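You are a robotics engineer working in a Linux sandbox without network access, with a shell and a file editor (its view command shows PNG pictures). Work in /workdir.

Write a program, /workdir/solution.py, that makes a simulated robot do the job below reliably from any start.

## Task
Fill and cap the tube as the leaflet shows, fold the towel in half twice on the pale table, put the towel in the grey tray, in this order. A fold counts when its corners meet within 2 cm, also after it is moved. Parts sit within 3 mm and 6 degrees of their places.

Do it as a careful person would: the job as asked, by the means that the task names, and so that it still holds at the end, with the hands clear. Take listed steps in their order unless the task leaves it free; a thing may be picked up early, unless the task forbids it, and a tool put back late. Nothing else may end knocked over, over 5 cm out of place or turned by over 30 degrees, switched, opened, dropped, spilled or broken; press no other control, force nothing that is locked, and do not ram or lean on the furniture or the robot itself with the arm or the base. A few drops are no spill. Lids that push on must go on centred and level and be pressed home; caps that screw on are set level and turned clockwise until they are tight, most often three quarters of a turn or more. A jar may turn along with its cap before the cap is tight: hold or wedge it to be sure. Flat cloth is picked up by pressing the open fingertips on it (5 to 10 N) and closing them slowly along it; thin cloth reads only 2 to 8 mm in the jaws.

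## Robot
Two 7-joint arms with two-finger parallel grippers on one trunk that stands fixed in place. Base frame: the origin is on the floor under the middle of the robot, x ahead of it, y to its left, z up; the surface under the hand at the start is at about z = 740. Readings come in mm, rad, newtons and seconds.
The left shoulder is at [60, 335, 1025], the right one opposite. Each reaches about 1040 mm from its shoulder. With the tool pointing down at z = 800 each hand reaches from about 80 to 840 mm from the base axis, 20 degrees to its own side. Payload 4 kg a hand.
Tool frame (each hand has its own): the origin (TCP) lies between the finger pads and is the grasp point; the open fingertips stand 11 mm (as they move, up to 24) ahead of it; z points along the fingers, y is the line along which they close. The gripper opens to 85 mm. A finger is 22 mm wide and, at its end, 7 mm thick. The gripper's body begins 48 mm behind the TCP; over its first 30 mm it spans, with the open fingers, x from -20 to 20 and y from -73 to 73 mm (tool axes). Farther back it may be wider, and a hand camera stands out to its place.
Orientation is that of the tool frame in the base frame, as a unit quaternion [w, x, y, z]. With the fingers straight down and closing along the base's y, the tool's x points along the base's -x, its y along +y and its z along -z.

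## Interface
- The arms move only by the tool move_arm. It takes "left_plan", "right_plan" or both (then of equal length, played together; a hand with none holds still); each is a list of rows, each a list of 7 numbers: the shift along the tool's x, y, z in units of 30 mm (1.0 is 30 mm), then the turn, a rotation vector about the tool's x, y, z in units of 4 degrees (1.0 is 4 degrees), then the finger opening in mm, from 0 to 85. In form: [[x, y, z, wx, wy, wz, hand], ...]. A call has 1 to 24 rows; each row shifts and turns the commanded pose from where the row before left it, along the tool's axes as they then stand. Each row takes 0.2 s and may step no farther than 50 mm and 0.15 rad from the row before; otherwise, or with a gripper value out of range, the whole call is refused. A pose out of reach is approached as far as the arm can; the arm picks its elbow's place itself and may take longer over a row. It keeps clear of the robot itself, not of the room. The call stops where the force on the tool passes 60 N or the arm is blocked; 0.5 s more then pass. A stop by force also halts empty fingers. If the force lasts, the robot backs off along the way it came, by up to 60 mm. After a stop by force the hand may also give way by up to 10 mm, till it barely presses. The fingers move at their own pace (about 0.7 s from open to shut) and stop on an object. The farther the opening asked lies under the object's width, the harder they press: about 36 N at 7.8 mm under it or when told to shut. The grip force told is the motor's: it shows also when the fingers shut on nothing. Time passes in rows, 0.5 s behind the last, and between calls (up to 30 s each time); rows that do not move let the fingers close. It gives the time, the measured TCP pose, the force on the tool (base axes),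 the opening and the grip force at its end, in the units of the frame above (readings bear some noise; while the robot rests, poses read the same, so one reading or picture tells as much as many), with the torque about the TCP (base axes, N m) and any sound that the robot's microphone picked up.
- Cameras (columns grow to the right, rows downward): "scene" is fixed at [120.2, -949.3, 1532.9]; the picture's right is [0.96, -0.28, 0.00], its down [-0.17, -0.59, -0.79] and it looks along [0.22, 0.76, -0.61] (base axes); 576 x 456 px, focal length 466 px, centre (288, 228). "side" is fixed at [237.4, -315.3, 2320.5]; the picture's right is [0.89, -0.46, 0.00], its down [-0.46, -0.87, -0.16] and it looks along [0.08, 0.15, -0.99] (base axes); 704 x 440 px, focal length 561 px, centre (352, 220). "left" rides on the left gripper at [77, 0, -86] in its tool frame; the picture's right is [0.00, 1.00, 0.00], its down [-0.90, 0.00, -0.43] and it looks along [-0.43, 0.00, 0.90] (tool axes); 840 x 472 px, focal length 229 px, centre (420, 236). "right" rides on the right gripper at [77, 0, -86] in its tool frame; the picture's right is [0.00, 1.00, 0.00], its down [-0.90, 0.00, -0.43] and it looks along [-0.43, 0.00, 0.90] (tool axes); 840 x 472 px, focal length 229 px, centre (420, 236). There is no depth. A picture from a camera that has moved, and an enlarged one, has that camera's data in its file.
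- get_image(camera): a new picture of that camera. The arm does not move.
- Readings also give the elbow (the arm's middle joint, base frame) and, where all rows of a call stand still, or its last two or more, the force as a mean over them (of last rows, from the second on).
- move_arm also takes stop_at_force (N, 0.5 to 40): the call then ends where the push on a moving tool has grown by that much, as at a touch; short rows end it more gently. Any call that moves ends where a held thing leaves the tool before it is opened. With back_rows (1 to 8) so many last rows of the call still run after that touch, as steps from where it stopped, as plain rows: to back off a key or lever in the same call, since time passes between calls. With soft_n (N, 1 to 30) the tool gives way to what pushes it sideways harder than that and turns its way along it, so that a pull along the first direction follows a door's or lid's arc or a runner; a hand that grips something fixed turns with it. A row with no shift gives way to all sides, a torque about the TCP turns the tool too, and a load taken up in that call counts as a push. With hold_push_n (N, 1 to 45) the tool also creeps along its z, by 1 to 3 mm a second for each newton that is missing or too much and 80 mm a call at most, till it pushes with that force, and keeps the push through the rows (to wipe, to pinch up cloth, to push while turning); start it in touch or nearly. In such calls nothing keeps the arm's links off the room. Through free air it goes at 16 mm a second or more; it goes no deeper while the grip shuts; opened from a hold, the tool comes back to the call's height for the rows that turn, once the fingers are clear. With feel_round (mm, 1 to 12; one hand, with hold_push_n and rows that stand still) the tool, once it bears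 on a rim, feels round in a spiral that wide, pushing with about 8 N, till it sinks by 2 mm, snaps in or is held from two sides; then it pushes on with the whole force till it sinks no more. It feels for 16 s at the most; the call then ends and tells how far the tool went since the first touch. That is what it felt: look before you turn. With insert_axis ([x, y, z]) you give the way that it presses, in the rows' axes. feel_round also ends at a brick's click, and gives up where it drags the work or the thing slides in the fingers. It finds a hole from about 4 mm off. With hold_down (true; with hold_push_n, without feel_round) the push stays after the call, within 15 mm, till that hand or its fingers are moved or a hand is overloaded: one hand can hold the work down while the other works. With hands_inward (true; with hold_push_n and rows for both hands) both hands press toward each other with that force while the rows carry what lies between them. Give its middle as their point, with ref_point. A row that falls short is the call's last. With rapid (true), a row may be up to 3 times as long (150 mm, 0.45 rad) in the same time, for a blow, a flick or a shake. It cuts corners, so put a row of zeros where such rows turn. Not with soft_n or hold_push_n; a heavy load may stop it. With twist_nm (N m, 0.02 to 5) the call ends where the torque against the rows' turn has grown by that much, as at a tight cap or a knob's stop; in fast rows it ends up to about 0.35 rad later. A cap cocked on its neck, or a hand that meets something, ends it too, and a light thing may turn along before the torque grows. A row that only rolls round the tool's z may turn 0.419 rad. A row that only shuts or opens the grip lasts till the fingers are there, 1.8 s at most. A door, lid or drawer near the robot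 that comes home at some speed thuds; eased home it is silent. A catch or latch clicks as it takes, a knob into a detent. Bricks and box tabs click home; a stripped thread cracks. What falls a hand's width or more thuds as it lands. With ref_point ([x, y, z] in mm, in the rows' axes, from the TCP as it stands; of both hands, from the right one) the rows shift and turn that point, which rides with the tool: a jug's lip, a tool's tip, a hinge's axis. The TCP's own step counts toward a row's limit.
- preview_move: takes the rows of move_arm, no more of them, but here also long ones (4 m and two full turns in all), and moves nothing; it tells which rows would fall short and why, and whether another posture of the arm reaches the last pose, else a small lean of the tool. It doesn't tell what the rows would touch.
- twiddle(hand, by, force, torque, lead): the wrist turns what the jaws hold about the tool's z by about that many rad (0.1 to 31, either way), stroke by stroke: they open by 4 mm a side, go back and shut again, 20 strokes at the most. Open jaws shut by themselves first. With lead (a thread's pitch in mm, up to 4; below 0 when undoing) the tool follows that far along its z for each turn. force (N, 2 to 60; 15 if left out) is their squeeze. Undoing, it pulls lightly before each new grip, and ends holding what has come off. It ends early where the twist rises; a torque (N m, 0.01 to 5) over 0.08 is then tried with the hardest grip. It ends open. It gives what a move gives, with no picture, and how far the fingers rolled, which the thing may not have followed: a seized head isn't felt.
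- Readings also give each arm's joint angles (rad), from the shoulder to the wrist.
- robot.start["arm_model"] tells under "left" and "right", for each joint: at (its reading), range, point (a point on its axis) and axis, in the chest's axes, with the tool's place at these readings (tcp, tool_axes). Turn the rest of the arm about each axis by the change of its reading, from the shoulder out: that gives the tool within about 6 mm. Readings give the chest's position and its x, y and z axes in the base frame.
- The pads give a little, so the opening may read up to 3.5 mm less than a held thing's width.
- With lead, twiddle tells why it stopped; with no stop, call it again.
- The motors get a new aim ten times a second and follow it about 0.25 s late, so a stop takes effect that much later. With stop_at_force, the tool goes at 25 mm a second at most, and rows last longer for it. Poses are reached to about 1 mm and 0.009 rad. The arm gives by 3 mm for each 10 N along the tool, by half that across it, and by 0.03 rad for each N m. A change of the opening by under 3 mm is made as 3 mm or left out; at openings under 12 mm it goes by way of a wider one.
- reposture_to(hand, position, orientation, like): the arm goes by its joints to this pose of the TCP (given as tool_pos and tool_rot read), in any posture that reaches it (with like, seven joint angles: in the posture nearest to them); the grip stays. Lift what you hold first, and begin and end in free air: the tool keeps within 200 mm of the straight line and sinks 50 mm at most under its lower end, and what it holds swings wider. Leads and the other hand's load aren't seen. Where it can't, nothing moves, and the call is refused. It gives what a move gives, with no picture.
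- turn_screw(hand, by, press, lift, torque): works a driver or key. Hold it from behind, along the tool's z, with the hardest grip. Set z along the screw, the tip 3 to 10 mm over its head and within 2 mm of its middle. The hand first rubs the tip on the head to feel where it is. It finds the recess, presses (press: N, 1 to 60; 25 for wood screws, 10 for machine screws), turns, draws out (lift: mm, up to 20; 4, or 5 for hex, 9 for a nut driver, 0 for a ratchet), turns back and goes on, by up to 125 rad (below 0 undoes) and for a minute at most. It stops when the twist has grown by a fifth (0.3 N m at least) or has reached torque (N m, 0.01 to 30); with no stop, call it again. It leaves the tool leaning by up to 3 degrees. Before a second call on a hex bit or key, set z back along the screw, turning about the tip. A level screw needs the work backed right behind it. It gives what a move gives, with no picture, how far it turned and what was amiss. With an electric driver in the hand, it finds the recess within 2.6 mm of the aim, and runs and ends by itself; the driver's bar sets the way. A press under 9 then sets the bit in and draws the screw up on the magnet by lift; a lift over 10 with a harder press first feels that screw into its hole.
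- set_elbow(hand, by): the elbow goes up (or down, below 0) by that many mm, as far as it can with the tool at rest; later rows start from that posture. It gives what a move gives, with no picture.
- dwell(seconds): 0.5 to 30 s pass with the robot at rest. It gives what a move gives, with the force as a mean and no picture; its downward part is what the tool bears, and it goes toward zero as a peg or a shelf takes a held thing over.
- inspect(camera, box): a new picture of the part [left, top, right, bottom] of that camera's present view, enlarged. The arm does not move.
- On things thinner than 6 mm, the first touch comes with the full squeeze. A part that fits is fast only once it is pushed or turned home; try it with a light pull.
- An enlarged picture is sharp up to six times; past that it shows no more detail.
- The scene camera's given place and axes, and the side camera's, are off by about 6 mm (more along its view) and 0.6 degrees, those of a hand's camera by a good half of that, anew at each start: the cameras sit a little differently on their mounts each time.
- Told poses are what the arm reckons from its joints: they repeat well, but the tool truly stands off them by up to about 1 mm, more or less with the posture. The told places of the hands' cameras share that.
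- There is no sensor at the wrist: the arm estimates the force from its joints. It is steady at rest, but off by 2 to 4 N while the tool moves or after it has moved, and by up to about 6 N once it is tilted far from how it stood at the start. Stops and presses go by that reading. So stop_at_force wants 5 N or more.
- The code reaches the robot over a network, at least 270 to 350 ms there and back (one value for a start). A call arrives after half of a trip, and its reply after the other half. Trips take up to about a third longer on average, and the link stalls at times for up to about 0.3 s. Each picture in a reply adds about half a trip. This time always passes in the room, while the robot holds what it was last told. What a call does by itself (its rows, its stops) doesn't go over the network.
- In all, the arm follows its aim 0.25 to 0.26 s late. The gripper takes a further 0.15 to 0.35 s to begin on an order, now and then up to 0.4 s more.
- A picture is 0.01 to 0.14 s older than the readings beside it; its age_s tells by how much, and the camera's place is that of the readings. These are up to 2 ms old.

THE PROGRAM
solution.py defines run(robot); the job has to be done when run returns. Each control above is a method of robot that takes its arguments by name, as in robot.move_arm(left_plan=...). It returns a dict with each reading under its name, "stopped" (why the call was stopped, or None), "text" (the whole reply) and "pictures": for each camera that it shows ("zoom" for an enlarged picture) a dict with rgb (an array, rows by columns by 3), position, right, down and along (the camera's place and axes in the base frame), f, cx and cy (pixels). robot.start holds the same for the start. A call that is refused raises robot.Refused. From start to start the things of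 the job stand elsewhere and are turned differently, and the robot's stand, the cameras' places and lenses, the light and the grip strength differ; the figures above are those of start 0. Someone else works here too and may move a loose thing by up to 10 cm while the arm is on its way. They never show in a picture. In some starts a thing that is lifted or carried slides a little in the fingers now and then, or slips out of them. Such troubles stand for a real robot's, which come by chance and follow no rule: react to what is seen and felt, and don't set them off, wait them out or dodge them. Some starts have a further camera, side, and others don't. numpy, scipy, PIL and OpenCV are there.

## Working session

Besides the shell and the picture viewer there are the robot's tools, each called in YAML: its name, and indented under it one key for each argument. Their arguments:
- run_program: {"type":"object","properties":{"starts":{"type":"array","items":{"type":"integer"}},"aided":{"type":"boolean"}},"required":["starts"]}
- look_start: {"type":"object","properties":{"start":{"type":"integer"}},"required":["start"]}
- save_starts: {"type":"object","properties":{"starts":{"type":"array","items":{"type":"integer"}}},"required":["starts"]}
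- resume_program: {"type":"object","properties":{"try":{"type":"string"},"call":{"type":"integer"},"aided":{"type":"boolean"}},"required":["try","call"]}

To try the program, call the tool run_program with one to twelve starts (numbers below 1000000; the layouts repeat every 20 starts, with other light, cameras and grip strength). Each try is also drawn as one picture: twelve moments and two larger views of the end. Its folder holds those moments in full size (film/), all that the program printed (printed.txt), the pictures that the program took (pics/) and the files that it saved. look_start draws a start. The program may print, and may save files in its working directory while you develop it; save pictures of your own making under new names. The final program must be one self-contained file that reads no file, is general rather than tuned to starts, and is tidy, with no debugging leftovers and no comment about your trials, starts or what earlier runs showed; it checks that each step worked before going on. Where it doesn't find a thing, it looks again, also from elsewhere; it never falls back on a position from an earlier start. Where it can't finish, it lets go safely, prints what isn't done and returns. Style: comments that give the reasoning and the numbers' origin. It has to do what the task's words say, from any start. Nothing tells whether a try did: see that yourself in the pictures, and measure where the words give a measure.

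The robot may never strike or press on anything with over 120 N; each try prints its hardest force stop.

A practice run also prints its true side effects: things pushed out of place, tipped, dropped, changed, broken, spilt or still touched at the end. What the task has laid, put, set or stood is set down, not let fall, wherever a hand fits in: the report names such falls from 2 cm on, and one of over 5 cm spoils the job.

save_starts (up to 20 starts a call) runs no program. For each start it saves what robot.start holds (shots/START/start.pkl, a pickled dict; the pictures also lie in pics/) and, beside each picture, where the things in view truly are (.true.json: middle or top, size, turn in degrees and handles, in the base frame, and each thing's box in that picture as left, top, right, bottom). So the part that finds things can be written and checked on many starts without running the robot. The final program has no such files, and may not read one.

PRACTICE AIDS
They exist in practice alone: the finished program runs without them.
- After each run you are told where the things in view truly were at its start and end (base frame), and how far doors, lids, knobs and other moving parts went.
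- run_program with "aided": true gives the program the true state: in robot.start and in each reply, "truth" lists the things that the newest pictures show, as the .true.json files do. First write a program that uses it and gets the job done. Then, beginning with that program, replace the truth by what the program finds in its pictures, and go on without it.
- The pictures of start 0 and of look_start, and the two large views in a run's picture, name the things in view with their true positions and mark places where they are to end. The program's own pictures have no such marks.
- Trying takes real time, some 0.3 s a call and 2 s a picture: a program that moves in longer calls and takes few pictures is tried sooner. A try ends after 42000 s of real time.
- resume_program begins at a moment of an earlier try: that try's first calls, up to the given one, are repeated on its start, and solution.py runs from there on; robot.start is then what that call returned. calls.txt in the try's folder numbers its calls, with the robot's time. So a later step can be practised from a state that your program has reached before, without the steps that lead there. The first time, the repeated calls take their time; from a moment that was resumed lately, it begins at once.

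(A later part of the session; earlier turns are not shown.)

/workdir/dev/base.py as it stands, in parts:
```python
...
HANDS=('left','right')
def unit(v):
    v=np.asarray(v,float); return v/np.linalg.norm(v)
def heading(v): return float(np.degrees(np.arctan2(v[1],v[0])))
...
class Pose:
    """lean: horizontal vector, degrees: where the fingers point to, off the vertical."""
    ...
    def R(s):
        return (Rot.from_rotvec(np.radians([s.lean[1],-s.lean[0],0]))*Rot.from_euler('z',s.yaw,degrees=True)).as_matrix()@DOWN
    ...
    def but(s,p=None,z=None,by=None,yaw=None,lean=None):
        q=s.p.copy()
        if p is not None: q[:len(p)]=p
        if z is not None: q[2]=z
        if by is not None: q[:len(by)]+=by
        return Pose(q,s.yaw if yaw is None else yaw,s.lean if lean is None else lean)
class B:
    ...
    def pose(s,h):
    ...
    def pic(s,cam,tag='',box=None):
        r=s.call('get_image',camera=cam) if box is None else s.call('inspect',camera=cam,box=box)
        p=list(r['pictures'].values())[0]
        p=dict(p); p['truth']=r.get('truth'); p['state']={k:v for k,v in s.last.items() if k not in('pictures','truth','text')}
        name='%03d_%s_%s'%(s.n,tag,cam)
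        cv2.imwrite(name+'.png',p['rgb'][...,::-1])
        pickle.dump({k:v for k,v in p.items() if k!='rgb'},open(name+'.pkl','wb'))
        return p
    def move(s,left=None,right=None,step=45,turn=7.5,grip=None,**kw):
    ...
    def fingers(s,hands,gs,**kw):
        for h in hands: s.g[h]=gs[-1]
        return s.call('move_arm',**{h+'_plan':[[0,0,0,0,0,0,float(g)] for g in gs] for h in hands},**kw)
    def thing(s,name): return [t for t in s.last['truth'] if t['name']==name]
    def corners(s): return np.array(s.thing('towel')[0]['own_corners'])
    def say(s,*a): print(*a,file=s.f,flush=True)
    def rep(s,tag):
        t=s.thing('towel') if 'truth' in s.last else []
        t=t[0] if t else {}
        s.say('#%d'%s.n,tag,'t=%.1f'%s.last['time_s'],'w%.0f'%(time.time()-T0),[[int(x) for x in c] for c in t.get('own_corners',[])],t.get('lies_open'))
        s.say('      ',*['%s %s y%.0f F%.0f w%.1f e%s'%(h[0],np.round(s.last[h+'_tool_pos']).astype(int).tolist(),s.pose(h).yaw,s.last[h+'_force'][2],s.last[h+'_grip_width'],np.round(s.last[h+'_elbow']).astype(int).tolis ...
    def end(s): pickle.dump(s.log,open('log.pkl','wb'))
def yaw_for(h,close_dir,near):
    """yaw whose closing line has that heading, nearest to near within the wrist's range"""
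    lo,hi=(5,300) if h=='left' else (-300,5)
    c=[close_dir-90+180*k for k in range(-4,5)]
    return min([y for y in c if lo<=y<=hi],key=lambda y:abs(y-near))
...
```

```bash
cd /workdir; cat > dev/e3.py <<'EOF'
def run(robot):
    b=B(robot)
    try: go(b)
    finally: b.end()
def go(b):
    def st(tag):
        t=b.last['time_s']; b.say(tag,'dt %.1f'%(t-st.t),'z',b.last['right_tool_pos'][2],'Fz',b.last['right_force'][2],'w',b.last['right_grip_width'],'G',b.last['right_gripper_force'],'c3',b.corners()[3], b.last['stopped'] or ''); st.t=t
    st.t=0
    T=b.thing('grey tray')[0]['top']
    P=Pose([T[0]+60,T[1]+30,800],-50)
    b.move(right=[P.but(z=950),P],grip={'right':45})
    for seq in ([45,45,34,22,10,0,0],[45,45,0,0],[45,45,30,15,0,0]):
        b.move(right=P.but(z=772),grip={'right':45}); st('down')
        b.fingers(['right'],seq,hold_push_n=7); st(str(seq))
        b.move(right=P.but(z=785)); st('up')
    C=b.corners(); m=np.array(b.thing('towel')[0]['centre'])
    u=unit((m-C[3])[:2]); p=C[3][:2]+u*25
    P2=Pose([*p,0],yaw_for('right',heading(u)+90,-50))
    b.move(right=[P.but(z=850),P2.but(z=850),P2.but(z=785)],grip={'right':45})
    b.move(right=P2.but(z=768),step=10); st('cloth')
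    k=int(b.thing('towel')[0]['centre'][0])
    var={477:0,472:1,412:2,338:3}[k]
    if var==0:
        b.fingers(['right'],[45,45,0,0],hold_push_n=7); st('direct')
    elif var==1:
        b.fingers(['right'],[45,45,30,15,0,0],hold_push_n=7); st('30,15')
    elif var==2:
        b.fingers(['right'],[45,45,45],hold_push_n=7); st('press')
        b.fingers(['right'],[0,0]); st('plain shut')
    else:
        b.fingers(['right'],[45,45,30,15],hold_push_n=7); st('press')
        b.fingers(['right'],[0,0]); st('plain shut')
    b.pic('right','pinched')
    b.move(right=P2.but(z=820),step=20); st('lift')
    b.pic('right','lifted')
EOF
cat dev/base.py dev/e3.py > solution.py
```

```text
(no output)
```

run_program:
  starts: [0,4,7,9]
  aided: true

```text
start 0: the program ran to its end; ended at 35 s after 17 calls; force stops 0; side effects: court towel is still touched; picture: runs/006_start0/film.png
truly, at the start (base frame, mm): clear tube middle [503.0, 201.0, 837.0], turned -99.0 degrees; practice shuttle middle [294.0, 255.0, 790.0], turned 95.0 degrees; practice shuttle middle [372.0, 285.0, 790.0], turned -165.0 degrees; practice shuttle middle [462.0, 306.0, 790.0], turned -138.0 degrees; practice shuttle middle [403.0, 163.0, 790.0], turned 95.0 degrees; pull cap middle [299.0, 153.0, 761.0], turned 95.0 degrees; towel middle [338.0, -124.0, 761.0], its own corners [[247.0, -118.0, 743.0], [323.0, -68.0, 743.0], [306.0, -39.0, 774.0], [440.0, -260.0, 754.0]], 25% lying open; pale table top [615.0, -125.0, 740.0], turned -90.0 degrees; grey tray top [419.0, -487.0, 744.0], turned 91.0 degrees; shuttle board middle [398.0, 213.0, 746.0], turned -85.0 degrees; tube leaflet middle [743.0, -179.0, 873.0], turned -89.0 degrees
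truly, at the end (base frame, mm): clear tube middle [503.0, 201.0, 837.0], turned -99.0 degrees; practice shuttle middle [294.0, 255.0, 790.0], turned 95.0 degrees; practice shuttle middle [372.0, 285.0, 790.0], turned -165.0 degrees; practice shuttle middle [462.0, 306.0, 790.0], turned -138.0 degrees; practice shuttle middle [403.0, 163.0, 790.0], turned 95.0 degrees; pull cap middle [299.0, 153.0, 761.0], turned 95.0 degrees; towel middle [341.0, -124.0, 765.0], its own corners [[247.0, -118.0, 743.0], [323.0, -68.0, 743.0], [306.0, -38.0, 774.0], [440.0, -260.0, 806.0]], 25% lying open; pale table top [615.0, -125.0, 740.0], turned -90.0 degrees; grey tray top [433.0, -475.0, 744.0], turned 90.0 degrees; grey tray middle [433.0, -475.0, 755.0], turned -90.0 degrees; tube leaflet middle [743.0, -179.0, 873.0], turned -89.0 degrees; shuttle board middle [398.0, 213.0, 746.0], turned -85.0 degrees

start 4: the program ran to its end; ended at 32 s after 17 calls; force stops 0; side effects: none; picture: runs/006_start4/film.png
truly, at the start (base frame, mm): clear tube middle [510.0, 173.0, 837.0], turned -162.0 degrees; practice shuttle middle [295.0, 333.0, 787.0], turned 179.0 degrees; practice shuttle middle [404.0, 297.0, 790.0], turned 107.0 degrees; practice shuttle middle [497.0, 322.0, 790.0], turned -8.0 degrees; practice shuttle middle [425.0, 112.0, 787.0], turned -83.0 degrees; pull cap middle [321.0, 158.0, 761.0], turned -168.0 degrees; towel middle [412.0, -179.0, 761.0], its own corners [[317.0, -177.0, 743.0], [386.0, -122.0, 743.0], [408.0, -80.0, 747.0], [518.0, -307.0, 750.0]], 29% lying open; pale table top [615.0, -125.0, 740.0], turned -90.0 degrees; grey tray top [403.0, -485.0, 744.0], turned 100.0 degrees; shuttle board middle [416.0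, 229.0, 746.0], turned -86.0 degrees
truly, at the end (base frame, mm): clear tube middle [510.0, 173.0, 837.0], turned -162.0 degrees; practice shuttle middle [295.0, 333.0, 787.0], turned 179.0 degrees; practice shuttle middle [404.0, 297.0, 790.0], turned 107.0 degrees; practice shuttle middle [497.0, 322.0, 790.0], turned -8.0 degrees; practice shuttle middle [425.0, 112.0, 787.0], turned -83.0 degrees; pull cap middle [321.0, 158.0, 761.0], turned -168.0 degrees; towel middle [413.0, -180.0, 760.0], its own corners [[317.0, -177.0, 743.0], [386.0, -122.0, 743.0], [407.0, -86.0, 749.0], [522.0, -311.0, 743.0]], 29% lying open; pale table top [615.0, -125.0, 740.0], turned -90.0 degrees; grey tray top [419.0, -471.0, 744.0], turned 100.0 degrees; grey tray middle [419.0, -471.0, 755.0], turned -80.0 degrees; shuttle board middle [416.0, 229.0, 746.0], turned -86.0 degrees; tube leaflet middle [799.0, 8.0, 873.0], turned -77.0 degrees; red t-shirt middle [667.0, -694.0, 772.0], its own corners (two of the hem, then the upper outer ends) [[746.0, -689.0, 741.0], [674.0, -698.0, 741.0], [618.0, -596.0, 741.0], [722.0, -771.0, 741.0]], the middle of its top edge [584.0, -672.0, 745.0], 21% lying open

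start 7: the program crashed; ended at 25 s after 12 calls; force stops 0; side effects: court towel is still touched; picture: runs/006_start7/film.png
truly, at the start (base frame, mm): clear tube middle [546.0, 216.0, 837.0], turned -94.0 degrees; practice shuttle middle [338.0, 304.0, 790.0], turned 64.0 degrees; practice shuttle middle [450.0, 326.0, 790.0], turned 86.0 degrees; practice shuttle middle [567.0, 379.0, 787.0], turned -90.0 degrees; practice shuttle middle [443.0, 224.0, 790.0], turned 86.0 degrees; pull cap middle [340.0, 172.0, 760.0], turned 28.0 degrees; towel middle [477.0, -116.0, 760.0], its own corners [[382.0, -133.0, 743.0], [436.0, -62.0, 743.0], [434.0, -35.0, 759.0], [619.0, -211.0, 752.0]], 27% lying open; pale table top [665.0, -75.0, 740.0], turned -90.0 degrees; grey tray top [473.0, -445.0, 744.0], turned 91.0 degrees; shuttle board middle [446.0, 274.0, 746.0], turned -94.0 degrees
truly, at the end (base frame, mm): clear tube middle [546.0, 216.0, 837.0], turned -94.0 degrees; practice shuttle middle [338.0, 304.0, 790.0], turned 64.0 degrees; practice shuttle middle [450.0, 326.0, 790.0], turned 86.0 degrees; practice shuttle middle [567.0, 379.0, 787.0], turned -90.0 degrees; practice shuttle middle [443.0, 224.0, 790.0], turned 86.0 degrees; pull cap middle [340.0, 172.0, 760.0], turned 28.0 degrees; towel middle [478.0, -116.0, 760.0], its own corners [[382.0, -133.0, 743.0], [436.0, -62.0, 743.0], [437.0, -37.0, 764.0], [616.0, -213.0, 743.0]], 28% lying open; pale table top [665.0, -75.0, 740.0], turned -90.0 degrees; grey tray top [491.0, -434.0, 744.0], turned 93.0 degrees; tube leaflet middle [798.0, -35.0, 873.0], turned -91.0 degrees; grey tray middle [491.0, -434.0, 755.0], turned -87.0 degrees; shuttle board middle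 [446.0, 274.0, 746.0], turned -94.0 degrees
Traceback (most recent call last):
  File "solution.py", line 107, in run
    try: go(b)
         ~~^^^
  File "solution.py", line 126, in go
    var={477:0,472:1,412:2,338:3}[k]
        ~~~~~~~~~~~~~~~~~~~~~~~~~^^^
KeyError: 478

start 9: the program crashed; ended at 32 s after 12 calls; force stops 0; side effects: court towel is still touched; picture: runs/006_start9/film.png
truly, at the start (base frame, mm): clear tube middle [529.0, 203.0, 837.0], turned -103.0 degrees; practice shuttle middle [352.0, 347.0, 790.0], turned 77.0 degrees; practice shuttle middle [450.0, 325.0, 790.0], turned 77.0 degrees; practice shuttle middle [547.0, 334.0, 790.0], turned -145.0 degrees; practice shuttle middle [428.0, 180.0, 790.0], turned 64.0 degrees; pull cap middle [326.0, 248.0, 761.0], turned 77.0 degrees; towel middle [472.0, -60.0, 761.0], its own corners [[376.0, -45.0, 743.0], [455.0, -1.0, 743.0], [454.0, 26.0, 757.0], [566.0, -194.0, 747.0]], 27% lying open; pale table top [665.0, -75.0, 740.0], turned -90.0 degrees; grey tray top [475.0, -448.0, 744.0], turned 90.0 degrees; shuttle board middle [438.0, 274.0, 746.0], turned -103.0 degrees
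truly, at the end (base frame, mm): clear tube middle [529.0, 203.0, 837.0], turned -103.0 degrees; practice shuttle middle [352.0, 347.0, 790.0], turned 77.0 degrees; practice shuttle middle [450.0, 325.0, 790.0], turned 77.0 degrees; practice shuttle middle [547.0, 334.0, 790.0], turned -145.0 degrees; practice shuttle middle [428.0, 180.0, 790.0], turned 64.0 degrees; pull cap middle [326.0, 248.0, 761.0], turned 77.0 degrees; towel middle [473.0, -61.0, 761.0], its own corners [[376.0, -45.0, 743.0], [455.0, -1.0, 743.0], [456.0, 22.0, 759.0], [565.0, -195.0, 744.0]], 27% lying open; pale table top [665.0, -75.0, 740.0], turned -90.0 degrees; grey tray top [487.0, -440.0, 744.0], turned 89.0 degrees; tube leaflet middle [763.0, -56.0, 873.0], turned -99.0 degrees; grey tray middle [487.0, -440.0, 755.0], turned -91.0 degrees; shuttle board middle [438.0, 274.0, 746.0], turned -103.0 degrees
Traceback (most recent call last):
  File "solution.py", line 107, in run
    try: go(b)
         ~~^^^
  File "solution.py", line 126, in go
    var={477:0,472:1,412:2,338:3}[k]
        ~~~~~~~~~~~~~~~~~~~~~~~~~^^^
KeyError: 473
```

```bash
cd /workdir; for s in 0 4 7 9; do echo == $s; grep -v -e ^down runs/006_start$s/log.txt; done
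```

```text
== 0
[45, 45, 34, 22, 10, 0, 0] dt 3.6 z 767.6 Fz 7.8 w 0.0 G 25.8 c3 [ 440. -260.  754.] 
STOPPED stopped in row 1 (right hand): the held thing left the tool; the commanded pose is now the measured one
up dt 1.0 z 781.6 Fz 0.3 w 0.0 G 28.2 c3 [ 440. -260.  754.] stopped in row 1 (right hand): the held thing left the tool; the commanded pose is now the measured one
[45, 45, 0, 0] dt 2.2 z 767.6 Fz 5.7 w 0.0 G 26.1 c3 [ 440. -260.  754.] 
up dt 1.1 z 783.4 Fz 0.3 w 0.0 G 27.0 c3 [ 440. -260.  754.] 
[45, 45, 30, 15, 0, 0] dt 3.7 z 767.8 Fz 7.0 w 0.0 G 26.4 c3 [ 440. -260.  754.] 
STOPPED stopped in row 1 (right hand): the held thing left the tool; the commanded pose is now the measured one
up dt 1.0 z 781.8 Fz -1.8 w 0.0 G 28.6 c3 [ 440. -260.  754.] stopped in row 1 (right hand): the held thing left the tool; the commanded pose is now the measured one
cloth dt 3.9 z 767.7 Fz 0.3 w 44.8 G 0.1 c3 [ 439. -260.  752.] 
press dt 2.3 z 767.2 Fz 8.1 w 13.6 G 1.7 c3 [ 439. -260.  755.] 
plain shut dt 6.1 z 767.0 Fz 8.1 w 4.4 G 7.2 c3 [ 440. -260.  756.] 
lift dt 2.0 z 818.1 Fz -1.1 w 4.4 G 6.4 c3 [ 440. -260.  807.] 
== 4
[45, 45, 34, 22, 10, 0, 0] dt 3.2 z 768.3 Fz 8.8 w 0.0 G 18.9 c3 [ 518. -307.  750.] 
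STOPPED stopped in row 1 (right hand): the held thing left the tool; the commanded pose is now the measured one
up dt 1.0 z 783.3 Fz 4.2 w 0.0 G 21.6 c3 [ 518. -307.  750.] stopped in row 1 (right hand): the held thing left the tool; the commanded pose is now the measured one
[45, 45, 0, 0] dt 2.4 z 768.3 Fz 5.8 w 0.0 G 18.3 c3 [ 518. -307.  750.] 
up dt 1.0 z 784.1 Fz 2.4 w 0.0 G 23.5 c3 [ 518. -307.  750.] 
[45, 45, 30, 15, 0, 0] dt 2.7 z 768.1 Fz 7.1 w 0.0 G 18.9 c3 [ 518. -307.  750.] 
STOPPED stopped in row 1 (right hand): the held thing left the tool; the commanded pose is now the measured one
up dt 1.0 z 783.3 Fz 1.6 w 0.0 G 23.4 c3 [ 518. -307.  750.] stopped in row 1 (right hand): the held thing left the tool; the commanded pose is now the measured one
cloth dt 3.7 z 768.4 Fz 1.6 w 45.1 G 0.1 c3 [ 518. -307.  744.] 
press dt 1.4 z 765.6 Fz 5.8 w 45.1 G 0.6 c3 [ 518. -307.  743.] 
plain shut dt 6.0 z 767.6 Fz 8.4 w 3.5 G 4.4 c3 [ 524. -308.  743.] 
STOPPED stopped in row 3 (right hand): the held thing left the tool; the commanded pose is now the measured one
lift dt 1.6 z 804.6 Fz 2.4 w 0.0 G 22.9 c3 [ 522. -311.  743.] stopped in row 3 (right hand): the held thing left the tool; the commanded pose is now the measured one
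== 7
[45, 45, 34, 22, 10, 0, 0] dt 4.1 z 767.8 Fz 6.9 w 0.0 G 19.9 c3 [ 619. -211.  752.] 
STOPPED stopped in row 1 (right hand): the held thing left the tool; the commanded pose is now the measured one
up dt 1.2 z 781.7 Fz -0.9 w 0.0 G 23.8 c3 [ 619. -211.  752.] stopped in row 1 (right hand): the held thing left the tool; the commanded pose is now the measured one
[45, 45, 0, 0] dt 2.8 z 767.9 Fz 6.8 w 0.0 G 19.8 c3 [ 619. -211.  752.] 
STOPPED stopped in row 1 (right hand): the held thing left the tool; the commanded pose is now the measured one
up dt 1.1 z 782.5 Fz -0.3 w 0.0 G 22.0 c3 [ 619. -211.  752.] stopped in row 1 (right hand): the held thing left the tool; the commanded pose is now the measured one
[45, 45, 30, 15, 0, 0] dt 2.9 z 768.0 Fz 7.5 w 0.0 G 20.6 c3 [ 619. -211.  752.] 
STOPPED stopped in row 1 (right hand): the held thing left the tool; the commanded pose is now the measured one
up dt 1.0 z 780.5 Fz 0.1 w 0.0 G 23.9 c3 [ 619. -211.  752.] stopped in row 1 (right hand): the held thing left the tool; the commanded pose is now the measured one
cloth dt 4.3 z 768.1 Fz 0.3 w 44.8 G 0.0 c3 [ 616. -212.  743.] 
== 9
[45, 45, 34, 22, 10, 0, 0] dt 7.0 z 767.7 Fz 8.2 w 0.0 G 11.8 c3 [ 566. -194.  747.] 
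STOPPED stopped in row 1 (right hand): the held thing left the tool; the commanded pose is now the measured one
up dt 1.1 z 779.6 Fz -1.3 w 0.0 G 17.8 c3 [ 566. -194.  747.] stopped in row 1 (right hand): the held thing left the tool; the commanded pose is now the measured one
[45, 45, 0, 0] dt 2.2 z 767.5 Fz 6.0 w 0.0 G 11.9 c3 [ 566. -194.  747.] 
STOPPED stopped in row 1 (right hand): the held thing left the tool; the commanded pose is now the measured one
up dt 1.1 z 782.8 Fz -2.1 w 0.0 G 18.3 c3 [ 566. -194.  747.] stopped in row 1 (right hand): the held thing left the tool; the commanded pose is now the measured one
[45, 45, 30, 15, 0, 0] dt 7.9 z 767.6 Fz 6.5 w 0.0 G 11.9 c3 [ 566. -194.  747.] 
STOPPED stopped in row 1 (right hand): the held thing left the tool; the commanded pose is now the measured one
up dt 1.0 z 780.4 Fz -2.5 w 0.0 G 18.0 c3 [ 566. -194.  747.] stopped in row 1 (right hand): the held thing left the tool; the commanded pose is now the measured one
cloth dt 4.1 z 768.4 Fz 0.0 w 44.8 G 0.1 c3 [ 565. -195.  744.] 
```

```bash
cd /workdir; R=runs/006_start; python3 - <<'EOF'
from PIL import Image
import glob
fs=sorted(glob.glob('runs/006_start0/*_right.png'))+sorted(glob.glob('runs/006_start4/*_right.png'))
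M=Image.new('RGB',(1600,600))
for j,f in enumerate(fs): M.paste(Image.open(f).crop((320,100,520,400)).resize((400,600),Image.LANCZOS),(400*j,0))
M.save('view/a.png')
EOF
```

```text
(no output)
```

View /workdir/view/a.png

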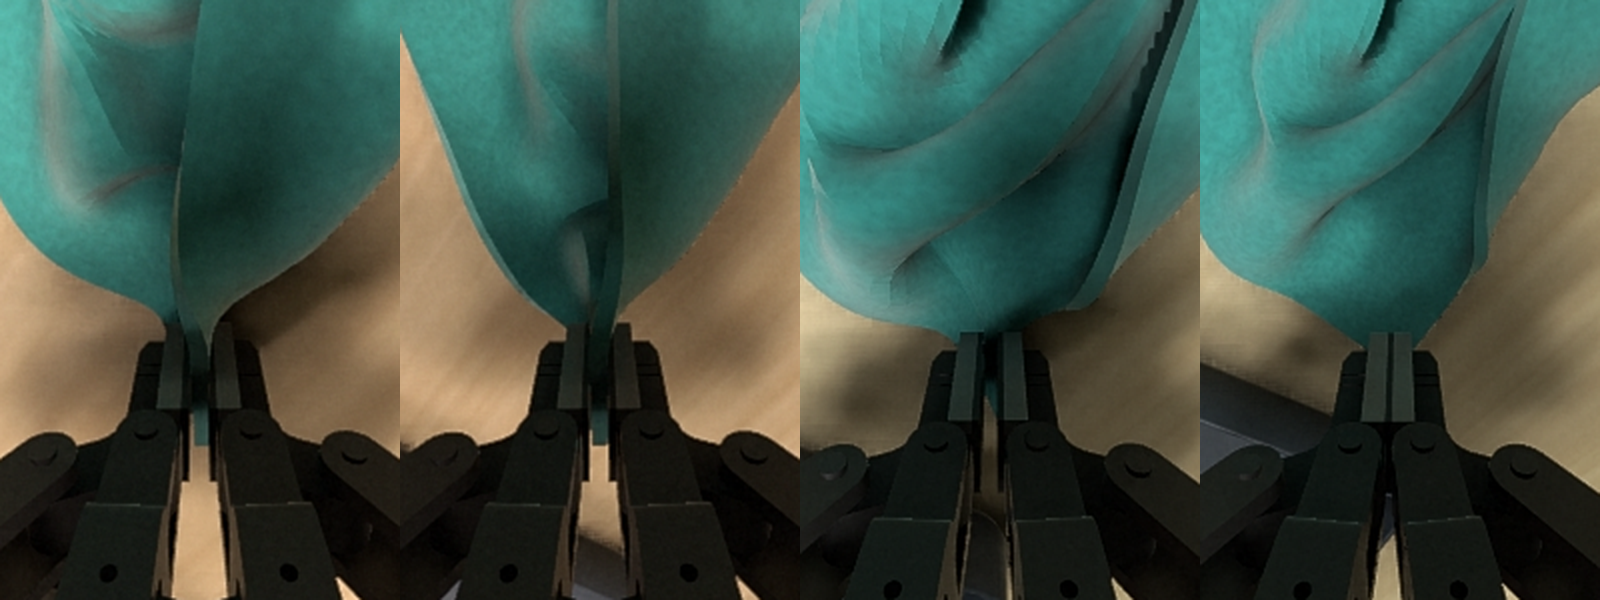

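```bash
cd /workdir; cat > dev/vis.py <<'EOF'
import numpy as np, cv2, pickle, glob
def load(f):
    f=f.replace('.png','').replace('.pkl','')
    p=pickle.load(open(f+'.pkl','rb')); p['rgb']=cv2.imread(f+'.png')[...,::-1].copy(); return p
def project(p,P):
    d=np.asarray(P,float)-p['position']; z=d@p['along']
    return np.stack([p['cx']+p['f']*(d@p['right'])/z,p['cy']+p['f']*(d@p['down'])/z],-1)
def top(p,z=745,box=(180,700,-620,200),res=1.):
    xs=np.arange(box[1],box[0],-res); ys=np.arange(box[3],box[2],-res)
    X,Y=np.meshgrid(xs,ys,indexing='ij'); P=np.stack([X,Y,np.full_like(X,z)],-1)
    uv=project(p,P).astype(np.float32)-0.5
    uv[((P-p['position'])@p['along'])<1]=-9
    return cv2.remap(p['rgb'],uv[...,0],uv[...,1],cv2.INTER_LINEAR)
def teal(rgb):
    f=cv2.GaussianBlur(rgb,(0,0),0.8).astype(np.float32)+4; r,g,b=f[...,0],f[...,1],f[...,2]
    return (g>1.12*r)&(b>0.95*r)&(b<1.15*g)&(g>22)
EOF
python3 - <<'EOF'
import sys; sys.path.insert(0,'dev')
from vis import *
for s in (0,4,7,9):
    p=load(f'runs/005_start{s}/022_laid_right'); t=[t for t in p['truth'] if t['name']=='towel'][0]
    m=teal(top(p,748)); n,l,st,_=cv2.connectedComponentsWithStats(m.astype(np.uint8)); a=st[1:,4].max()
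    print(s,a,t['lies_open'],a/t['lies_open'])
EOF
```

```text
0 52279 0.4 130697.5
4 54453 0.42 129650.0
7 34248 0.28 122314.2857142857
9 34595 0.28 123553.57142857142
```

```bash
cd /workdir; cat > dev/cloth0.py <<'EOF'
def project(p,P):
    d=np.asarray(P,float)-p['position']; z=d@p['along']
    return np.stack([p['cx']+p['f']*(d@p['right'])/z,p['cy']+p['f']*(d@p['down'])/z],-1)
BOX=(150,750,-700,250)
def top(p,z=745,box=BOX):
    X,Y=np.meshgrid(np.arange(box[0],box[1]),np.arange(box[2],box[3]),indexing='ij'); P=np.stack([X,Y,np.full(X.shape,z)],-1)
    uv=project(p,P).astype(np.float32)-0.5
    uv[((P-p['position'])@p['along'])<1]=-9
    return cv2.remap(p['rgb'],uv[...,0],uv[...,1],cv2.INTER_LINEAR)
def teal(rgb):
    f=cv2.GaussianBlur(rgb,(0,0),0.8).astype(np.float32)+4; r,g,b=f[...,0],f[...,1],f[...,2]
    return (g>1.12*r)&(b>0.95*r)&(b<1.15*g)&(g>22)
def outline(p,z=746):
    m=cv2.morphologyEx(teal(top(p,z)).astype(np.uint8),cv2.MORPH_CLOSE,np.ones((5,5),np.uint8))
    cs,_=cv2.findContours(m,cv2.RETR_EXTERNAL,cv2.CHAIN_APPROX_NONE)
    c=max(cs,key=cv2.contourArea)[:,0,::-1]+np.array([BOX[0],BOX[2]],float)
    if cv2.contourArea(c.astype(np.float32),True)<0: c=c[::-1]
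    from scipy.ndimage import gaussian_filter1d
    c=gaussian_filter1d(c,1.5,axis=0,mode='wrap')
    c=np.vstack([c,c[:1]]); s=np.r_[0,np.cumsum(np.linalg.norm(np.diff(c,axis=0),axis=1))]
    t=np.arange(0,s[-1],1.); return np.column_stack([np.interp(t,s,c[:,0]),np.interp(t,s,c[:,1])])
def angles(c,k):
    a=np.roll(c,-k,0)-c; b=np.roll(c,k,0)-c
    ang=np.degrees(np.arctan2(a[:,0]*b[:,1]-a[:,1]*b[:,0],(a*b).sum(1)))%360
    u=a/np.linalg.norm(a,axis=1)[:,None]+b/np.linalg.norm(b,axis=1)[:,None]
    return ang,u/(np.linalg.norm(u,axis=1)[:,None]+1e-9)
def tips(c):
    from scipy.ndimage import minimum_filter1d
    a1,_=angles(c,15); a2,u=angles(c,40); a3,_=angles(c,80)
    a=(a1+a2)/2
    I=np.where((a==minimum_filter1d(a,41,mode='wrap'))&(a<135))[0]
    return [dict(i=i,p=c[i],u=u[i],a=(a1[i],a2[i],a3[i])) for i in I]
def tip_near(pic,xy):
    return min(tips(outline(pic)),key=lambda t:np.linalg.norm(t['p']-xy[:2]))
def tiplen(w): return 24-57*(0.9956-np.sqrt(1-(w/114-0.094)**2))
VAR={'A':dict(op=80,inset=25,push=6,along=0),'B':dict(op=65,inset=35,push=6,along=0),'C':dict(op=65,inset=25,push=3,along=0),'D':dict(op=60,inset=15,push=6,along=1),'E':dict(op=80,inset=35,push=4,along=0),'F':dict(op=45,inset=25,push=6,along=0)}
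def take(b,want,v,near={'left':70,'right':-70}):
    """want: {hand: (xy, u)}; pinches those tips, retrying; returns True if all hold"""
    todo=dict(want)
    for att in range(4):
        V=VAR[v]; op=V['op']
        def spot(h,xy,u): return Pose([*(xy+u*(V['inset']+5*att)),0],yaw_for(h,heading(u)+(0 if V['along'] else 90),near[h]))
        S={h:spot(h,*todo[h]) for h in todo}
        b.move(**{h:[p.but(z=max(850,min(b.pose(h).p[2],1000))),p.but(z=850)] for h,p in S.items()},grip={h:op for h in S})
        for h in todo:
            t=tip_near(b.pic(h,'hover'),todo[h][0]); C=b.corners(); k=np.argmin(np.linalg.norm(C[:,:2]-t['p'],axis=1))
            b.say('   tip',h,t['p'].round(),np.round(t['a']),'true c%d'%k,C[k],'moved',np.linalg.norm(t['p']-todo[h][0]).round())
            if np.linalg.norm(t['p']-todo[h][0])<40: todo[h]=(t['p'],t['u'])
        S={h:spot(h,*todo[h]) for h in todo}
        z=740+tiplen(op)
        b.move(**{h:[p.but(z=z+35),p.but(z=z+12),p.but(z=z+3)] for h,p in S.items()},step=30)
        t0=b.last['time_s']
        b.fingers(list(S),[op]+[g for g in (68,54,36,18) if g<op-8]+[0],hold_push_n=V['push'])
        w0={h:(b.last[h+'_grip_width'],b.last[h+'_gripper_force'],b.last[h+'_tool_pos'][2]) for h in S}; dt=b.last['time_s']-t0
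        for h in S: b.pic(h,'pinched')
        for i in range(3):
            if b.move(**{h:p.but(z=830) for h,p in S.items()},step=25): break
        C=b.corners()
        for h in S:
            k=np.argmin(np.linalg.norm(C[:,:2]-todo[h][0],axis=1)); ok=b.last[h+'_grip_width']>1.2
            b.say('   PINCH',v,h,'OK' if ok else 'FAIL','dt %.1f'%dt,w0[h],'->',b.last[h+'_grip_width'],b.last[h+'_gripper_force'],'corner-tcp',(C[k]-b.pose(h).p).round())
            if ok: del todo[h]
        if not todo: return True
    return False
def let_go(b,hands,op=50):
    b.fingers(hands,[op])
    for i in range(2):
        if b.move(**{h:b.pose(h).but(by=[0,0,90]) for h in hands},step=30): break
def both(b,W,**kw):
    return b.move(left=[w[0] for w in W],right=[w[1] for w in W],**kw)
EOF
cat > dev/e4.py <<'EOF'
def run(robot):
    b=B(robot)
    try: go(b)
    finally: b.end()
def go(b):
    m=np.array(b.thing('towel')[0]['centre'])
    v={338:'A',412:'B',477:'C',472:'D',370:'E',452:'A',463:'B',429:'E'}[int(m[0])]
    tab=b.thing('pale table')[0]['top']; x0=tab[0]-415
    tube=b.thing('clear tube')[0]['centre']; yb=min(b.thing('shuttle board')[0]['centre'][1]-105,tube[1]-45)
    yt=b.thing('grey tray')[0]['top'][1]+110
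    ym=(yb+yt)/2; xm=390; b.say('variant',v,'yb',yb,'yt',yt)
    PARK=Pose([380,260,1090],40)
    b.move(left=PARK,right=Pose([m[0]+60,m[1],1030],-5))
    T=tips(outline(b.pic('right','heap'),750)); t=min(T,key=lambda t:t['a'][1]+t['a'][2])
    b.say([(t['p'].round(),np.round(t['a'])) for t in T])
    if not take(b,{'right':(t['p'],t['u'])},v): return
    P=b.pose('right')
    if not b.move(right=[P.but(z=950),Pose([xm,ym+40,1290],-70,(25,10))]): return
    b.rep('hang'); b.pic('scene','hang')
    if not b.move(right=[Pose([xm,ym+30,1240],-70,(15,10)),Pose([xm,ym-100,1100],-70,(0,10)),Pose([xm,ym-350,1020],-70,(0,10))],step=40): return
    b.move(left=Pose([xm+70,ym+60,1030],10)); b.rep('tail')
    T=tips(outline(b.pic('left','tail'))); t=max(T,key=lambda t:t['p'][1])
    if not take(b,{'left':(t['p'],t['u'])},v): return
    L=b.pose('left'); R=b.pose('right')
    def pair(x,z,d,y=ym): return Pose([x,y+d/2,z],80),Pose([x,y-d/2,z],-80)
    if not both(b,[(L.but(z=950),R.but(by=[0,30,10])),pair(500,1060,430),pair(500,1060,465)],step=40): return
    b.rep('diag'); b.say(b.last['left_force'],b.last['right_force']); b.pic('scene','diag')
    both(b,[pair(520,1020,465),pair(440,900,455),pair(310,810,440),pair(300,785,420)],step=30); b.rep('laid')
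    let_go(b,HANDS)
    b.move(left=[b.pose('left').but(z=1030),PARK],right=[b.pose('right').but(z=1000),Pose([470,ym,1080],-5)]); b.rep('free')
    T=tips(outline(b.pic('right','laid'))); C=b.corners()
    def near(k): t=min(T,key=lambda t:np.linalg.norm(t['p']-C[k,:2])); b.say('c',k,np.linalg.norm(t['p']-C[k,:2]).round(),np.round(t['a'])); return t['p'],t['u']
    N=[near(k) for k in range(4)]
    err=[np.linalg.norm(N[k][0]-C[k,:2]) for k in range(4)]
    i,j=(2,3) if max(err[2:])<max(max(err[:2]),20) else (1,0)
    if C[i,1]<C[j,1]: i,j=j,i
    b.move(right=Pose([330,ym-200,950],-70))
    if not take(b,{'left':N[i],'right':N[j]},v): return
    L=b.pose('left'); R=b.pose('right')
    def pair(x,z,d,lean=0): return Pose([x,ym+d/2,z],10,(lean,0)),Pose([x,ym-d/2,z],-10,(lean,0))
    if not both(b,[(L.but(z=1000),R.but(z=1000)),pair(330,1230,235,10)],step=40): return
    b.rep('edge'); b.pic('scene','edge'); b.pic('left','edge')
    both(b,[pair(260,1200,235),pair(350,1050,235),pair(560,900,235)],step=35); b.rep('half')
    b.pic('scene','half'); b.pic('left','half'); b.pic('right','half')
EOF
sed -i 's/            if s.last\[.stopped.\]:/            if s.last["stopped"]:/' dev/base.py
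cat dev/base.py dev/cloth0.py dev/e4.py > solution.py; python3 - <<'EOF'
import sys; sys.path.insert(0,'dev')
from vis import load
exec(open('solution.py').read())
for s in (0,4,7,9):
    p=load(f'runs/005_start{s}/002_heap_right'); t=[t for t in p['truth'] if t['name']=='towel'][0]
    print(t['own_corners'][3],[(t['p'].round().tolist(),np.round(t['a']).tolist()) for t in tips(outline(p,750))])
EOF
```

```text
[440.0, -260.0, 754.0] [([241.0, -191.0], [105.0, 97.0, 92.0]), ([298.0, -216.0], [108.0, 143.0, 169.0]), ([441.0, -260.0], [97.0, 75.0, 63.0]), ([391.0, -36.0], [121.0, 122.0, 116.0]), ([279.0, -53.0], [134.0, 119.0, 120.0]), ([249.0, -123.0], [111.0, 147.0, 154.0])]
[518.0, -307.0, 750.0] [([310.0, -254.0], [99.0, 81.0, 79.0]), ([522.0, -311.0], [101.0, 91.0, 73.0]), ([466.0, -66.0], [107.0, 103.0, 77.0]), ([411.0, -86.0], [88.0, 88.0, 115.0]), ([400.0, -95.0], [124.0, 111.0, 153.0]), ([322.0, -184.0], [93.0, 143.0, 163.0])]
[619.0, -211.0, 752.0] [([413.0, -215.0], [101.0, 85.0, 91.0]), ([619.0, -207.0], [102.0, 90.0, 69.0]), ([482.0, -0.0], [127.0, 128.0, 109.0]), ([397.0, -78.0], [131.0, 111.0, 144.0]), ([388.0, -130.0], [91.0, 128.0, 157.0])]
[566.0, -194.0, 747.0] [([368.0, -128.0], [105.0, 80.0, 87.0]), ([560.0, -187.0], [108.0, 94.0, 72.0]), ([502.0, 45.0], [129.0, 123.0, 122.0]), ([404.0, 21.0], [133.0, 118.0, 126.0]), ([373.0, -42.0], [102.0, 137.0, 159.0])]
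```

run_program:
  starts: [0,4,7,9,1,3,6,8]
  aided: true

```text
start 0: the program ran to its end; ended at 110 s after 57 calls; force stops 0; side effects: court towel is still touched; picture: runs/007_start0/film.png
truly, at the start (base frame, mm): clear tube middle [503.0, 201.0, 837.0], turned -99.0 degrees; practice shuttle middle [294.0, 255.0, 790.0], turned 95.0 degrees; practice shuttle middle [372.0, 285.0, 790.0], turned -165.0 degrees; practice shuttle middle [462.0, 306.0, 790.0], turned -138.0 degrees; practice shuttle middle [403.0, 163.0, 790.0], turned 95.0 degrees; pull cap middle [299.0, 153.0, 761.0], turned 95.0 degrees; towel middle [338.0, -124.0, 761.0], its own corners [[247.0, -118.0, 743.0], [323.0, -68.0, 743.0], [306.0, -39.0, 774.0], [440.0, -260.0, 754.0]], 25% lying open; pale table top [615.0, -125.0, 740.0], turned -90.0 degrees; grey tray top [419.0, -487.0, 744.0], turned 91.0 degrees; shuttle board middle [398.0, 213.0, 746.0], turned -85.0 degrees; tube leaflet middle [743.0, -179.0, 873.0], turned -89.0 degrees
truly, at the end (base frame, mm): clear tube middle [503.0, 201.0, 837.0], turned -99.0 degrees; practice shuttle middle [294.0, 255.0, 790.0], turned 95.0 degrees; practice shuttle middle [372.0, 285.0, 790.0], turned -165.0 degrees; practice shuttle middle [462.0, 306.0, 790.0], turned -138.0 degrees; practice shuttle middle [403.0, 163.0, 790.0], turned 95.0 degrees; pull cap middle [299.0, 153.0, 761.0], turned 95.0 degrees; towel middle [448.0, -131.0, 786.0], its own corners [[523.0, -220.0, 890.0], [570.0, -23.0, 884.0], [220.0, -56.0, 743.0], [307.0, -122.0, 759.0]], 47% lying open; pale table top [615.0, -125.0, 740.0], turned -90.0 degrees; grey tray top [419.0, -487.0, 744.0], turned 91.0 degrees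; tube leaflet middle [743.0, -179.0, 873.0], turned -89.0 degrees; shuttle board middle [398.0, 213.0, 746.0], turned -85.0 degrees; grey tray middle [419.0, -487.0, 755.0], turned -89.0 degrees

start 4: the program ran to its end; ended at 83 s after 39 calls; force stops 0; side effects: court towel is still touched; picture: runs/007_start4/film.png
truly, at the start (base frame, mm): clear tube middle [510.0, 173.0, 837.0], turned -162.0 degrees; practice shuttle middle [295.0, 333.0, 787.0], turned 179.0 degrees; practice shuttle middle [404.0, 297.0, 790.0], turned 107.0 degrees; practice shuttle middle [497.0, 322.0, 790.0], turned -8.0 degrees; practice shuttle middle [425.0, 112.0, 787.0], turned -83.0 degrees; pull cap middle [321.0, 158.0, 761.0], turned -168.0 degrees; towel middle [412.0, -179.0, 761.0], its own corners [[317.0, -177.0, 743.0], [386.0, -122.0, 743.0], [408.0, -80.0, 747.0], [518.0, -307.0, 750.0]], 29% lying open; pale table top [615.0, -125.0, 740.0], turned -90.0 degrees; grey tray top [403.0, -485.0, 744.0], turned 100.0 degrees; shuttle board middle [416.0, 229.0, 746.0], turned -86.0 degrees
truly, at the end (base frame, mm): clear tube middle [510.0, 173.0, 837.0], turned -162.0 degrees; practice shuttle middle [295.0, 333.0, 787.0], turned 179.0 degrees; practice shuttle middle [404.0, 297.0, 790.0], turned 107.0 degrees; practice shuttle middle [497.0, 322.0, 790.0], turned -8.0 degrees; practice shuttle middle [425.0, 112.0, 787.0], turned -83.0 degrees; pull cap middle [321.0, 158.0, 761.0], turned -168.0 degrees; towel middle [312.0, -126.0, 1031.0], its own corners [[405.0, -180.0, 810.0], [295.0, 2.0, 815.0], [346.0, -24.0, 1231.0], [311.0, -174.0, 1206.0]], 8% lying open; pale table top [615.0, -125.0, 740.0], turned -90.0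 degrees; grey tray top [403.0, -485.0, 744.0], turned 100.0 degrees

start 7: the program ran to its end; ended at 88 s after 43 calls; force stops 0; side effects: court towel is still touched; picture: runs/007_start7/film.png
truly, at the start (base frame, mm): clear tube middle [546.0, 216.0, 837.0], turned -94.0 degrees; practice shuttle middle [338.0, 304.0, 790.0], turned 64.0 degrees; practice shuttle middle [450.0, 326.0, 790.0], turned 86.0 degrees; practice shuttle middle [567.0, 379.0, 787.0], turned -90.0 degrees; practice shuttle middle [443.0, 224.0, 790.0], turned 86.0 degrees; pull cap middle [340.0, 172.0, 760.0], turned 28.0 degrees; towel middle [477.0, -116.0, 760.0], its own corners [[382.0, -133.0, 743.0], [436.0, -62.0, 743.0], [434.0, -35.0, 759.0], [619.0, -211.0, 752.0]], 27% lying open; pale table top [665.0, -75.0, 740.0], turned -90.0 degrees; grey tray top [473.0, -445.0, 744.0], turned 91.0 degrees; shuttle board middle [446.0, 274.0, 746.0], turned -94.0 degrees
truly, at the end (base frame, mm): clear tube middle [546.0, 216.0, 837.0], turned -94.0 degrees; practice shuttle middle [338.0, 304.0, 790.0], turned 64.0 degrees; practice shuttle middle [450.0, 326.0, 790.0], turned 86.0 degrees; practice shuttle middle [567.0, 379.0, 787.0], turned -90.0 degrees; practice shuttle middle [443.0, 224.0, 790.0], turned 86.0 degrees; pull cap middle [340.0, 172.0, 760.0], turned 28.0 degrees; towel middle [264.0, -71.0, 1029.0], its own corners [[309.0, -24.0, 870.0], [300.0, -7.0, 786.0], [260.0, -11.0, 1206.0], [288.0, -191.0, 1184.0]], 10% lying open; pale table top [665.0, -75.0, 740.0], turned -90.0 degrees; grey tray top [473.0, -445.0, 744.0], turned 91.0 degrees

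start 9: the program ran to its end; ended at 103 s after 52 calls; force stops 0; side effects: court towel is still touched; picture: runs/007_start9/film.png
truly, at the start (base frame, mm): clear tube middle [529.0, 203.0, 837.0], turned -103.0 degrees; practice shuttle middle [352.0, 347.0, 790.0], turned 77.0 degrees; practice shuttle middle [450.0, 325.0, 790.0], turned 77.0 degrees; practice shuttle middle [547.0, 334.0, 790.0], turned -145.0 degrees; practice shuttle middle [428.0, 180.0, 790.0], turned 64.0 degrees; pull cap middle [326.0, 248.0, 761.0], turned 77.0 degrees; towel middle [472.0, -60.0, 761.0], its own corners [[376.0, -45.0, 743.0], [455.0, -1.0, 743.0], [454.0, 26.0, 757.0], [566.0, -194.0, 747.0]], 27% lying open; pale table top [665.0, -75.0, 740.0], turned -90.0 degrees; grey tray top [475.0, -448.0, 744.0], turned 90.0 degrees; shuttle board middle [438.0, 274.0, 746.0], turned -103.0 degrees
truly, at the end (base frame, mm): clear tube middle [529.0, 203.0, 837.0], turned -103.0 degrees; practice shuttle middle [352.0, 347.0, 790.0], turned 77.0 degrees; practice shuttle middle [450.0, 325.0, 790.0], turned 77.0 degrees; practice shuttle middle [547.0, 334.0, 790.0], turned -145.0 degrees; practice shuttle middle [428.0, 180.0, 790.0], turned 64.0 degrees; pull cap middle [326.0, 248.0, 761.0], turned 77.0 degrees; towel middle [367.0, -224.0, 827.0], its own corners [[308.0, -262.0, 851.0], [500.0, -329.0, 942.0], [346.0, -35.0, 768.0], [407.0, -170.0, 772.0]], 31% lying open; pale table top [665.0, -75.0, 740.0], turned -90.0 degrees; grey tray top [475.0, -448.0, 744.0], turned 90.0 degrees; grey tray middle [475.0, -448.0, 755.0], turned -90.0 degrees; tube leaflet middle [763.0, -56.0, 873.0], turned -99.0 degrees; red t-shirt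 middle [717.0, -644.0, 772.0], its own corners (two of the hem, then the upper outer ends) [[796.0, -639.0, 741.0], [724.0, -648.0, 741.0], [668.0, -546.0, 741.0], [772.0, -721.0, 741.0]], the middle of its top edge [633.0, -622.0, 745.0], 21% lying open

start 1: the program ran to its end; ended at 93 s after 44 calls; force stops 1, the hardest at 65 N; side effects: court towel is still touched; picture: runs/007_start1/film.png
truly, at the start (base frame, mm): clear tube middle [470.0, 105.0, 835.0], turned -22.0 degrees; practice shuttle middle [287.0, 327.0, 790.0], turned -119.0 degrees; practice shuttle middle [401.0, 281.0, 790.0], turned 83.0 degrees; practice shuttle middle [497.0, 331.0, 787.0], turned -146.0 degrees; practice shuttle middle [388.0, 180.0, 790.0], turned 83.0 degrees; pull cap middle [285.0, 192.0, 761.0], turned 83.0 degrees; towel middle [370.0, -163.0, 762.0], its own corners [[273.0, -147.0, 744.0], [350.0, -103.0, 744.0], [354.0, -79.0, 764.0], [448.0, -313.0, 751.0]], 27% lying open; pale table top [615.0, -125.0, 740.0], turned -90.0 degrees; grey tray top [384.0, -503.0, 744.0], turned 90.0 degrees; shuttle board middle [394.0, 230.0, 746.0], turned -97.0 degrees
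truly, at the end (base frame, mm): clear tube middle [470.0, 146.0, 778.0], turned -65.0 degrees; practice shuttle middle [284.0, 348.0, 790.0], turned -109.0 degrees; practice shuttle middle [403.0, 310.0, 790.0], turned 92.0 degrees; practice shuttle middle [486.0, 454.0, 782.0], turned -155.0 degrees; practice shuttle middle [404.0, 214.0, 790.0], turned 84.0 degrees; pull cap middle [314.0, 213.0, 761.0], turned 93.0 degrees; towel middle [258.0, -49.0, 921.0], its own corners [[364.0, -27.0, 1008.0], [303.0, -44.0, 1172.0], [368.0, -35.0, 745.0], [216.0, -128.0, 743.0]], 13% lying open; pale table top [615.0, -125.0, 740.0], turned -90.0 degrees; grey tray top [384.0, -503.0, 744.0], turned 90.0 degrees

start 3: the program ran to its end; ended at 180 s after 59 calls; force stops 0; side effects: ck tray was pushed out of place; ck tray is still touched; court towel is still touched; picture: runs/007_start3/film.png
truly, at the start (base frame, mm): clear tube middle [545.0, 127.0, 837.0], turned -50.0 degrees; practice shuttle middle [357.0, 282.0, 790.0], turned 83.0 degrees; practice shuttle middle [486.0, 328.0, 787.0], turned -88.0 degrees; practice shuttle middle [556.0, 256.0, 790.0], turned 83.0 degrees; practice shuttle middle [443.0, 168.0, 790.0], turned 83.0 degrees; pull cap middle [340.0, 181.0, 761.0], turned 83.0 degrees; towel middle [452.0, -79.0, 762.0], its own corners [[365.0, -63.0, 743.0], [446.0, -25.0, 744.0], [437.0, 15.0, 770.0], [530.0, -229.0, 764.0]], 26% lying open; pale table top [665.0, -125.0, 740.0], turned -90.0 degrees; grey tray top [427.0, -510.0, 744.0], turned 88.0 degrees; shuttle board middle [450.0, 217.0, 746.0], turned -97.0 degrees
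truly, at the end (base frame, mm): clear tube middle [545.0, 127.0, 837.0], turned -50.0 degrees; practice shuttle middle [357.0, 282.0, 790.0], turned 83.0 degrees; practice shuttle middle [486.0, 328.0, 787.0], turned -88.0 degrees; practice shuttle middle [556.0, 256.0, 790.0], turned 83.0 degrees; practice shuttle middle [443.0, 168.0, 790.0], turned 83.0 degrees; pull cap middle [340.0, 181.0, 761.0], turned 83.0 degrees; towel middle [294.0, -216.0, 966.0], its own corners [[215.0, -213.0, 815.0], [252.0, -56.0, 753.0], [374.0, -317.0, 990.0], [333.0, -283.0, 1237.0]], 19% lying open; pale table top [665.0, -125.0, 740.0], turned -90.0 degrees; grey tray top [420.0, -214.0, 1205.0], turned -126.0 degrees; grey tray middle [419.0, -213.0, 1216.0], turned 54.0 degrees

start 6: the program ran to its end; ended at 83 s after 37 calls; force stops 0; side effects: court towel is still touched; picture: runs/007_start6/film.png
truly, at the start (base frame, mm): clear tube middle [522.0, 144.0, 837.0], turned -93.0 degrees; practice shuttle middle [317.0, 314.0, 788.0], turned 152.0 degrees; practice shuttle middle [423.0, 250.0, 790.0], turned 87.0 degrees; practice shuttle middle [532.0, 276.0, 790.0], turned 66.0 degrees; practice shuttle middle [404.0, 134.0, 790.0], turned 173.0 degrees; pull cap middle [315.0, 195.0, 761.0], turned 5.0 degrees; towel middle [463.0, -125.0, 760.0], its own corners [[371.0, -124.0, 743.0], [436.0, -69.0, 744.0], [433.0, -36.0, 748.0], [591.0, -231.0, 748.0]], 27% lying open; pale table top [615.0, -125.0, 740.0], turned -90.0 degrees; grey tray top [380.0, -477.0, 744.0], turned 91.0 degrees; shuttle board middle [421.0, 198.0, 746.0], turned -93.0 degrees; grey tray middle [380.0, -477.0, 755.0], turned -89.0 degrees; tube leaflet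 middle [780.0, -74.0, 873.0], turned -107.0 degrees
truly, at the end (base frame, mm): clear tube middle [505.0, 132.0, 837.0], turned -93.0 degrees; practice shuttle middle [312.0, 312.0, 787.0], turned 142.0 degrees; practice shuttle middle [410.0, 242.0, 790.0], turned 87.0 degrees; practice shuttle middle [520.0, 266.0, 790.0], turned 63.0 degrees; practice shuttle middle [390.0, 126.0, 790.0], turned 172.0 degrees; pull cap middle [299.0, 186.0, 761.0], turned 4.0 degrees; towel middle [313.0, -167.0, 1039.0], its own corners [[288.0, -213.0, 1230.0], [332.0, -40.0, 1207.0], [297.0, -67.0, 808.0], [394.0, -210.0, 824.0]], 7% lying open; pale table top [615.0, -125.0, 740.0], turned -90.0 degrees; grey tray top [380.0, -477.0, 744.0], turned 91.0 degrees

start 8: the program ran to its end; ended at 97 s after 49 calls; force stops 0; side effects: court towel is still touched; picture: runs/007_start8/film.png
truly, at the start (base frame, mm): clear tube middle [563.0, 223.0, 837.0], turned -89.0 degrees; practice shuttle middle [357.0, 321.0, 790.0], turned 91.0 degrees; practice shuttle middle [457.0, 323.0, 790.0], turned 91.0 degrees; practice shuttle middle [556.0, 364.0, 790.0], turned 9.0 degrees; practice shuttle middle [464.0, 182.0, 790.0], turned 164.0 degrees; pull cap middle [355.0, 219.0, 761.0], turned 91.0 degrees; towel middle [429.0, -22.0, 761.0], its own corners [[334.0, -24.0, 743.0], [400.0, 33.0, 744.0], [399.0, 66.0, 747.0], [550.0, -137.0, 758.0]], 27% lying open; pale table top [665.0, -75.0, 740.0], turned -90.0 degrees; grey tray top [424.0, -439.0, 744.0], turned 94.0 degrees; shuttle board middle [458.0, 271.0, 746.0], turned -89.0 degrees; tube leaflet middle [774.0, -102.0, 873.0], turned -103.0 degrees
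truly, at the end (base frame, mm): clear tube middle [563.0, 223.0, 837.0], turned -89.0 degrees; practice shuttle middle [357.0, 321.0, 790.0], turned 91.0 degrees; practice shuttle middle [457.0, 323.0, 790.0], turned 91.0 degrees; practice shuttle middle [556.0, 364.0, 790.0], turned 9.0 degrees; practice shuttle middle [464.0, 182.0, 790.0], turned 164.0 degrees; pull cap middle [355.0, 219.0, 761.0], turned 91.0 degrees; towel middle [317.0, -126.0, 1021.0], its own corners [[259.0, -197.0, 1215.0], [319.0, -10.0, 1205.0], [357.0, -16.0, 798.0], [384.0, -118.0, 824.0]], 15% lying open; pale table top [665.0, -75.0, 740.0], turned -90.0 degrees; grey tray top [424.0, -439.0, 744.0], turned 94.0 degrees
```

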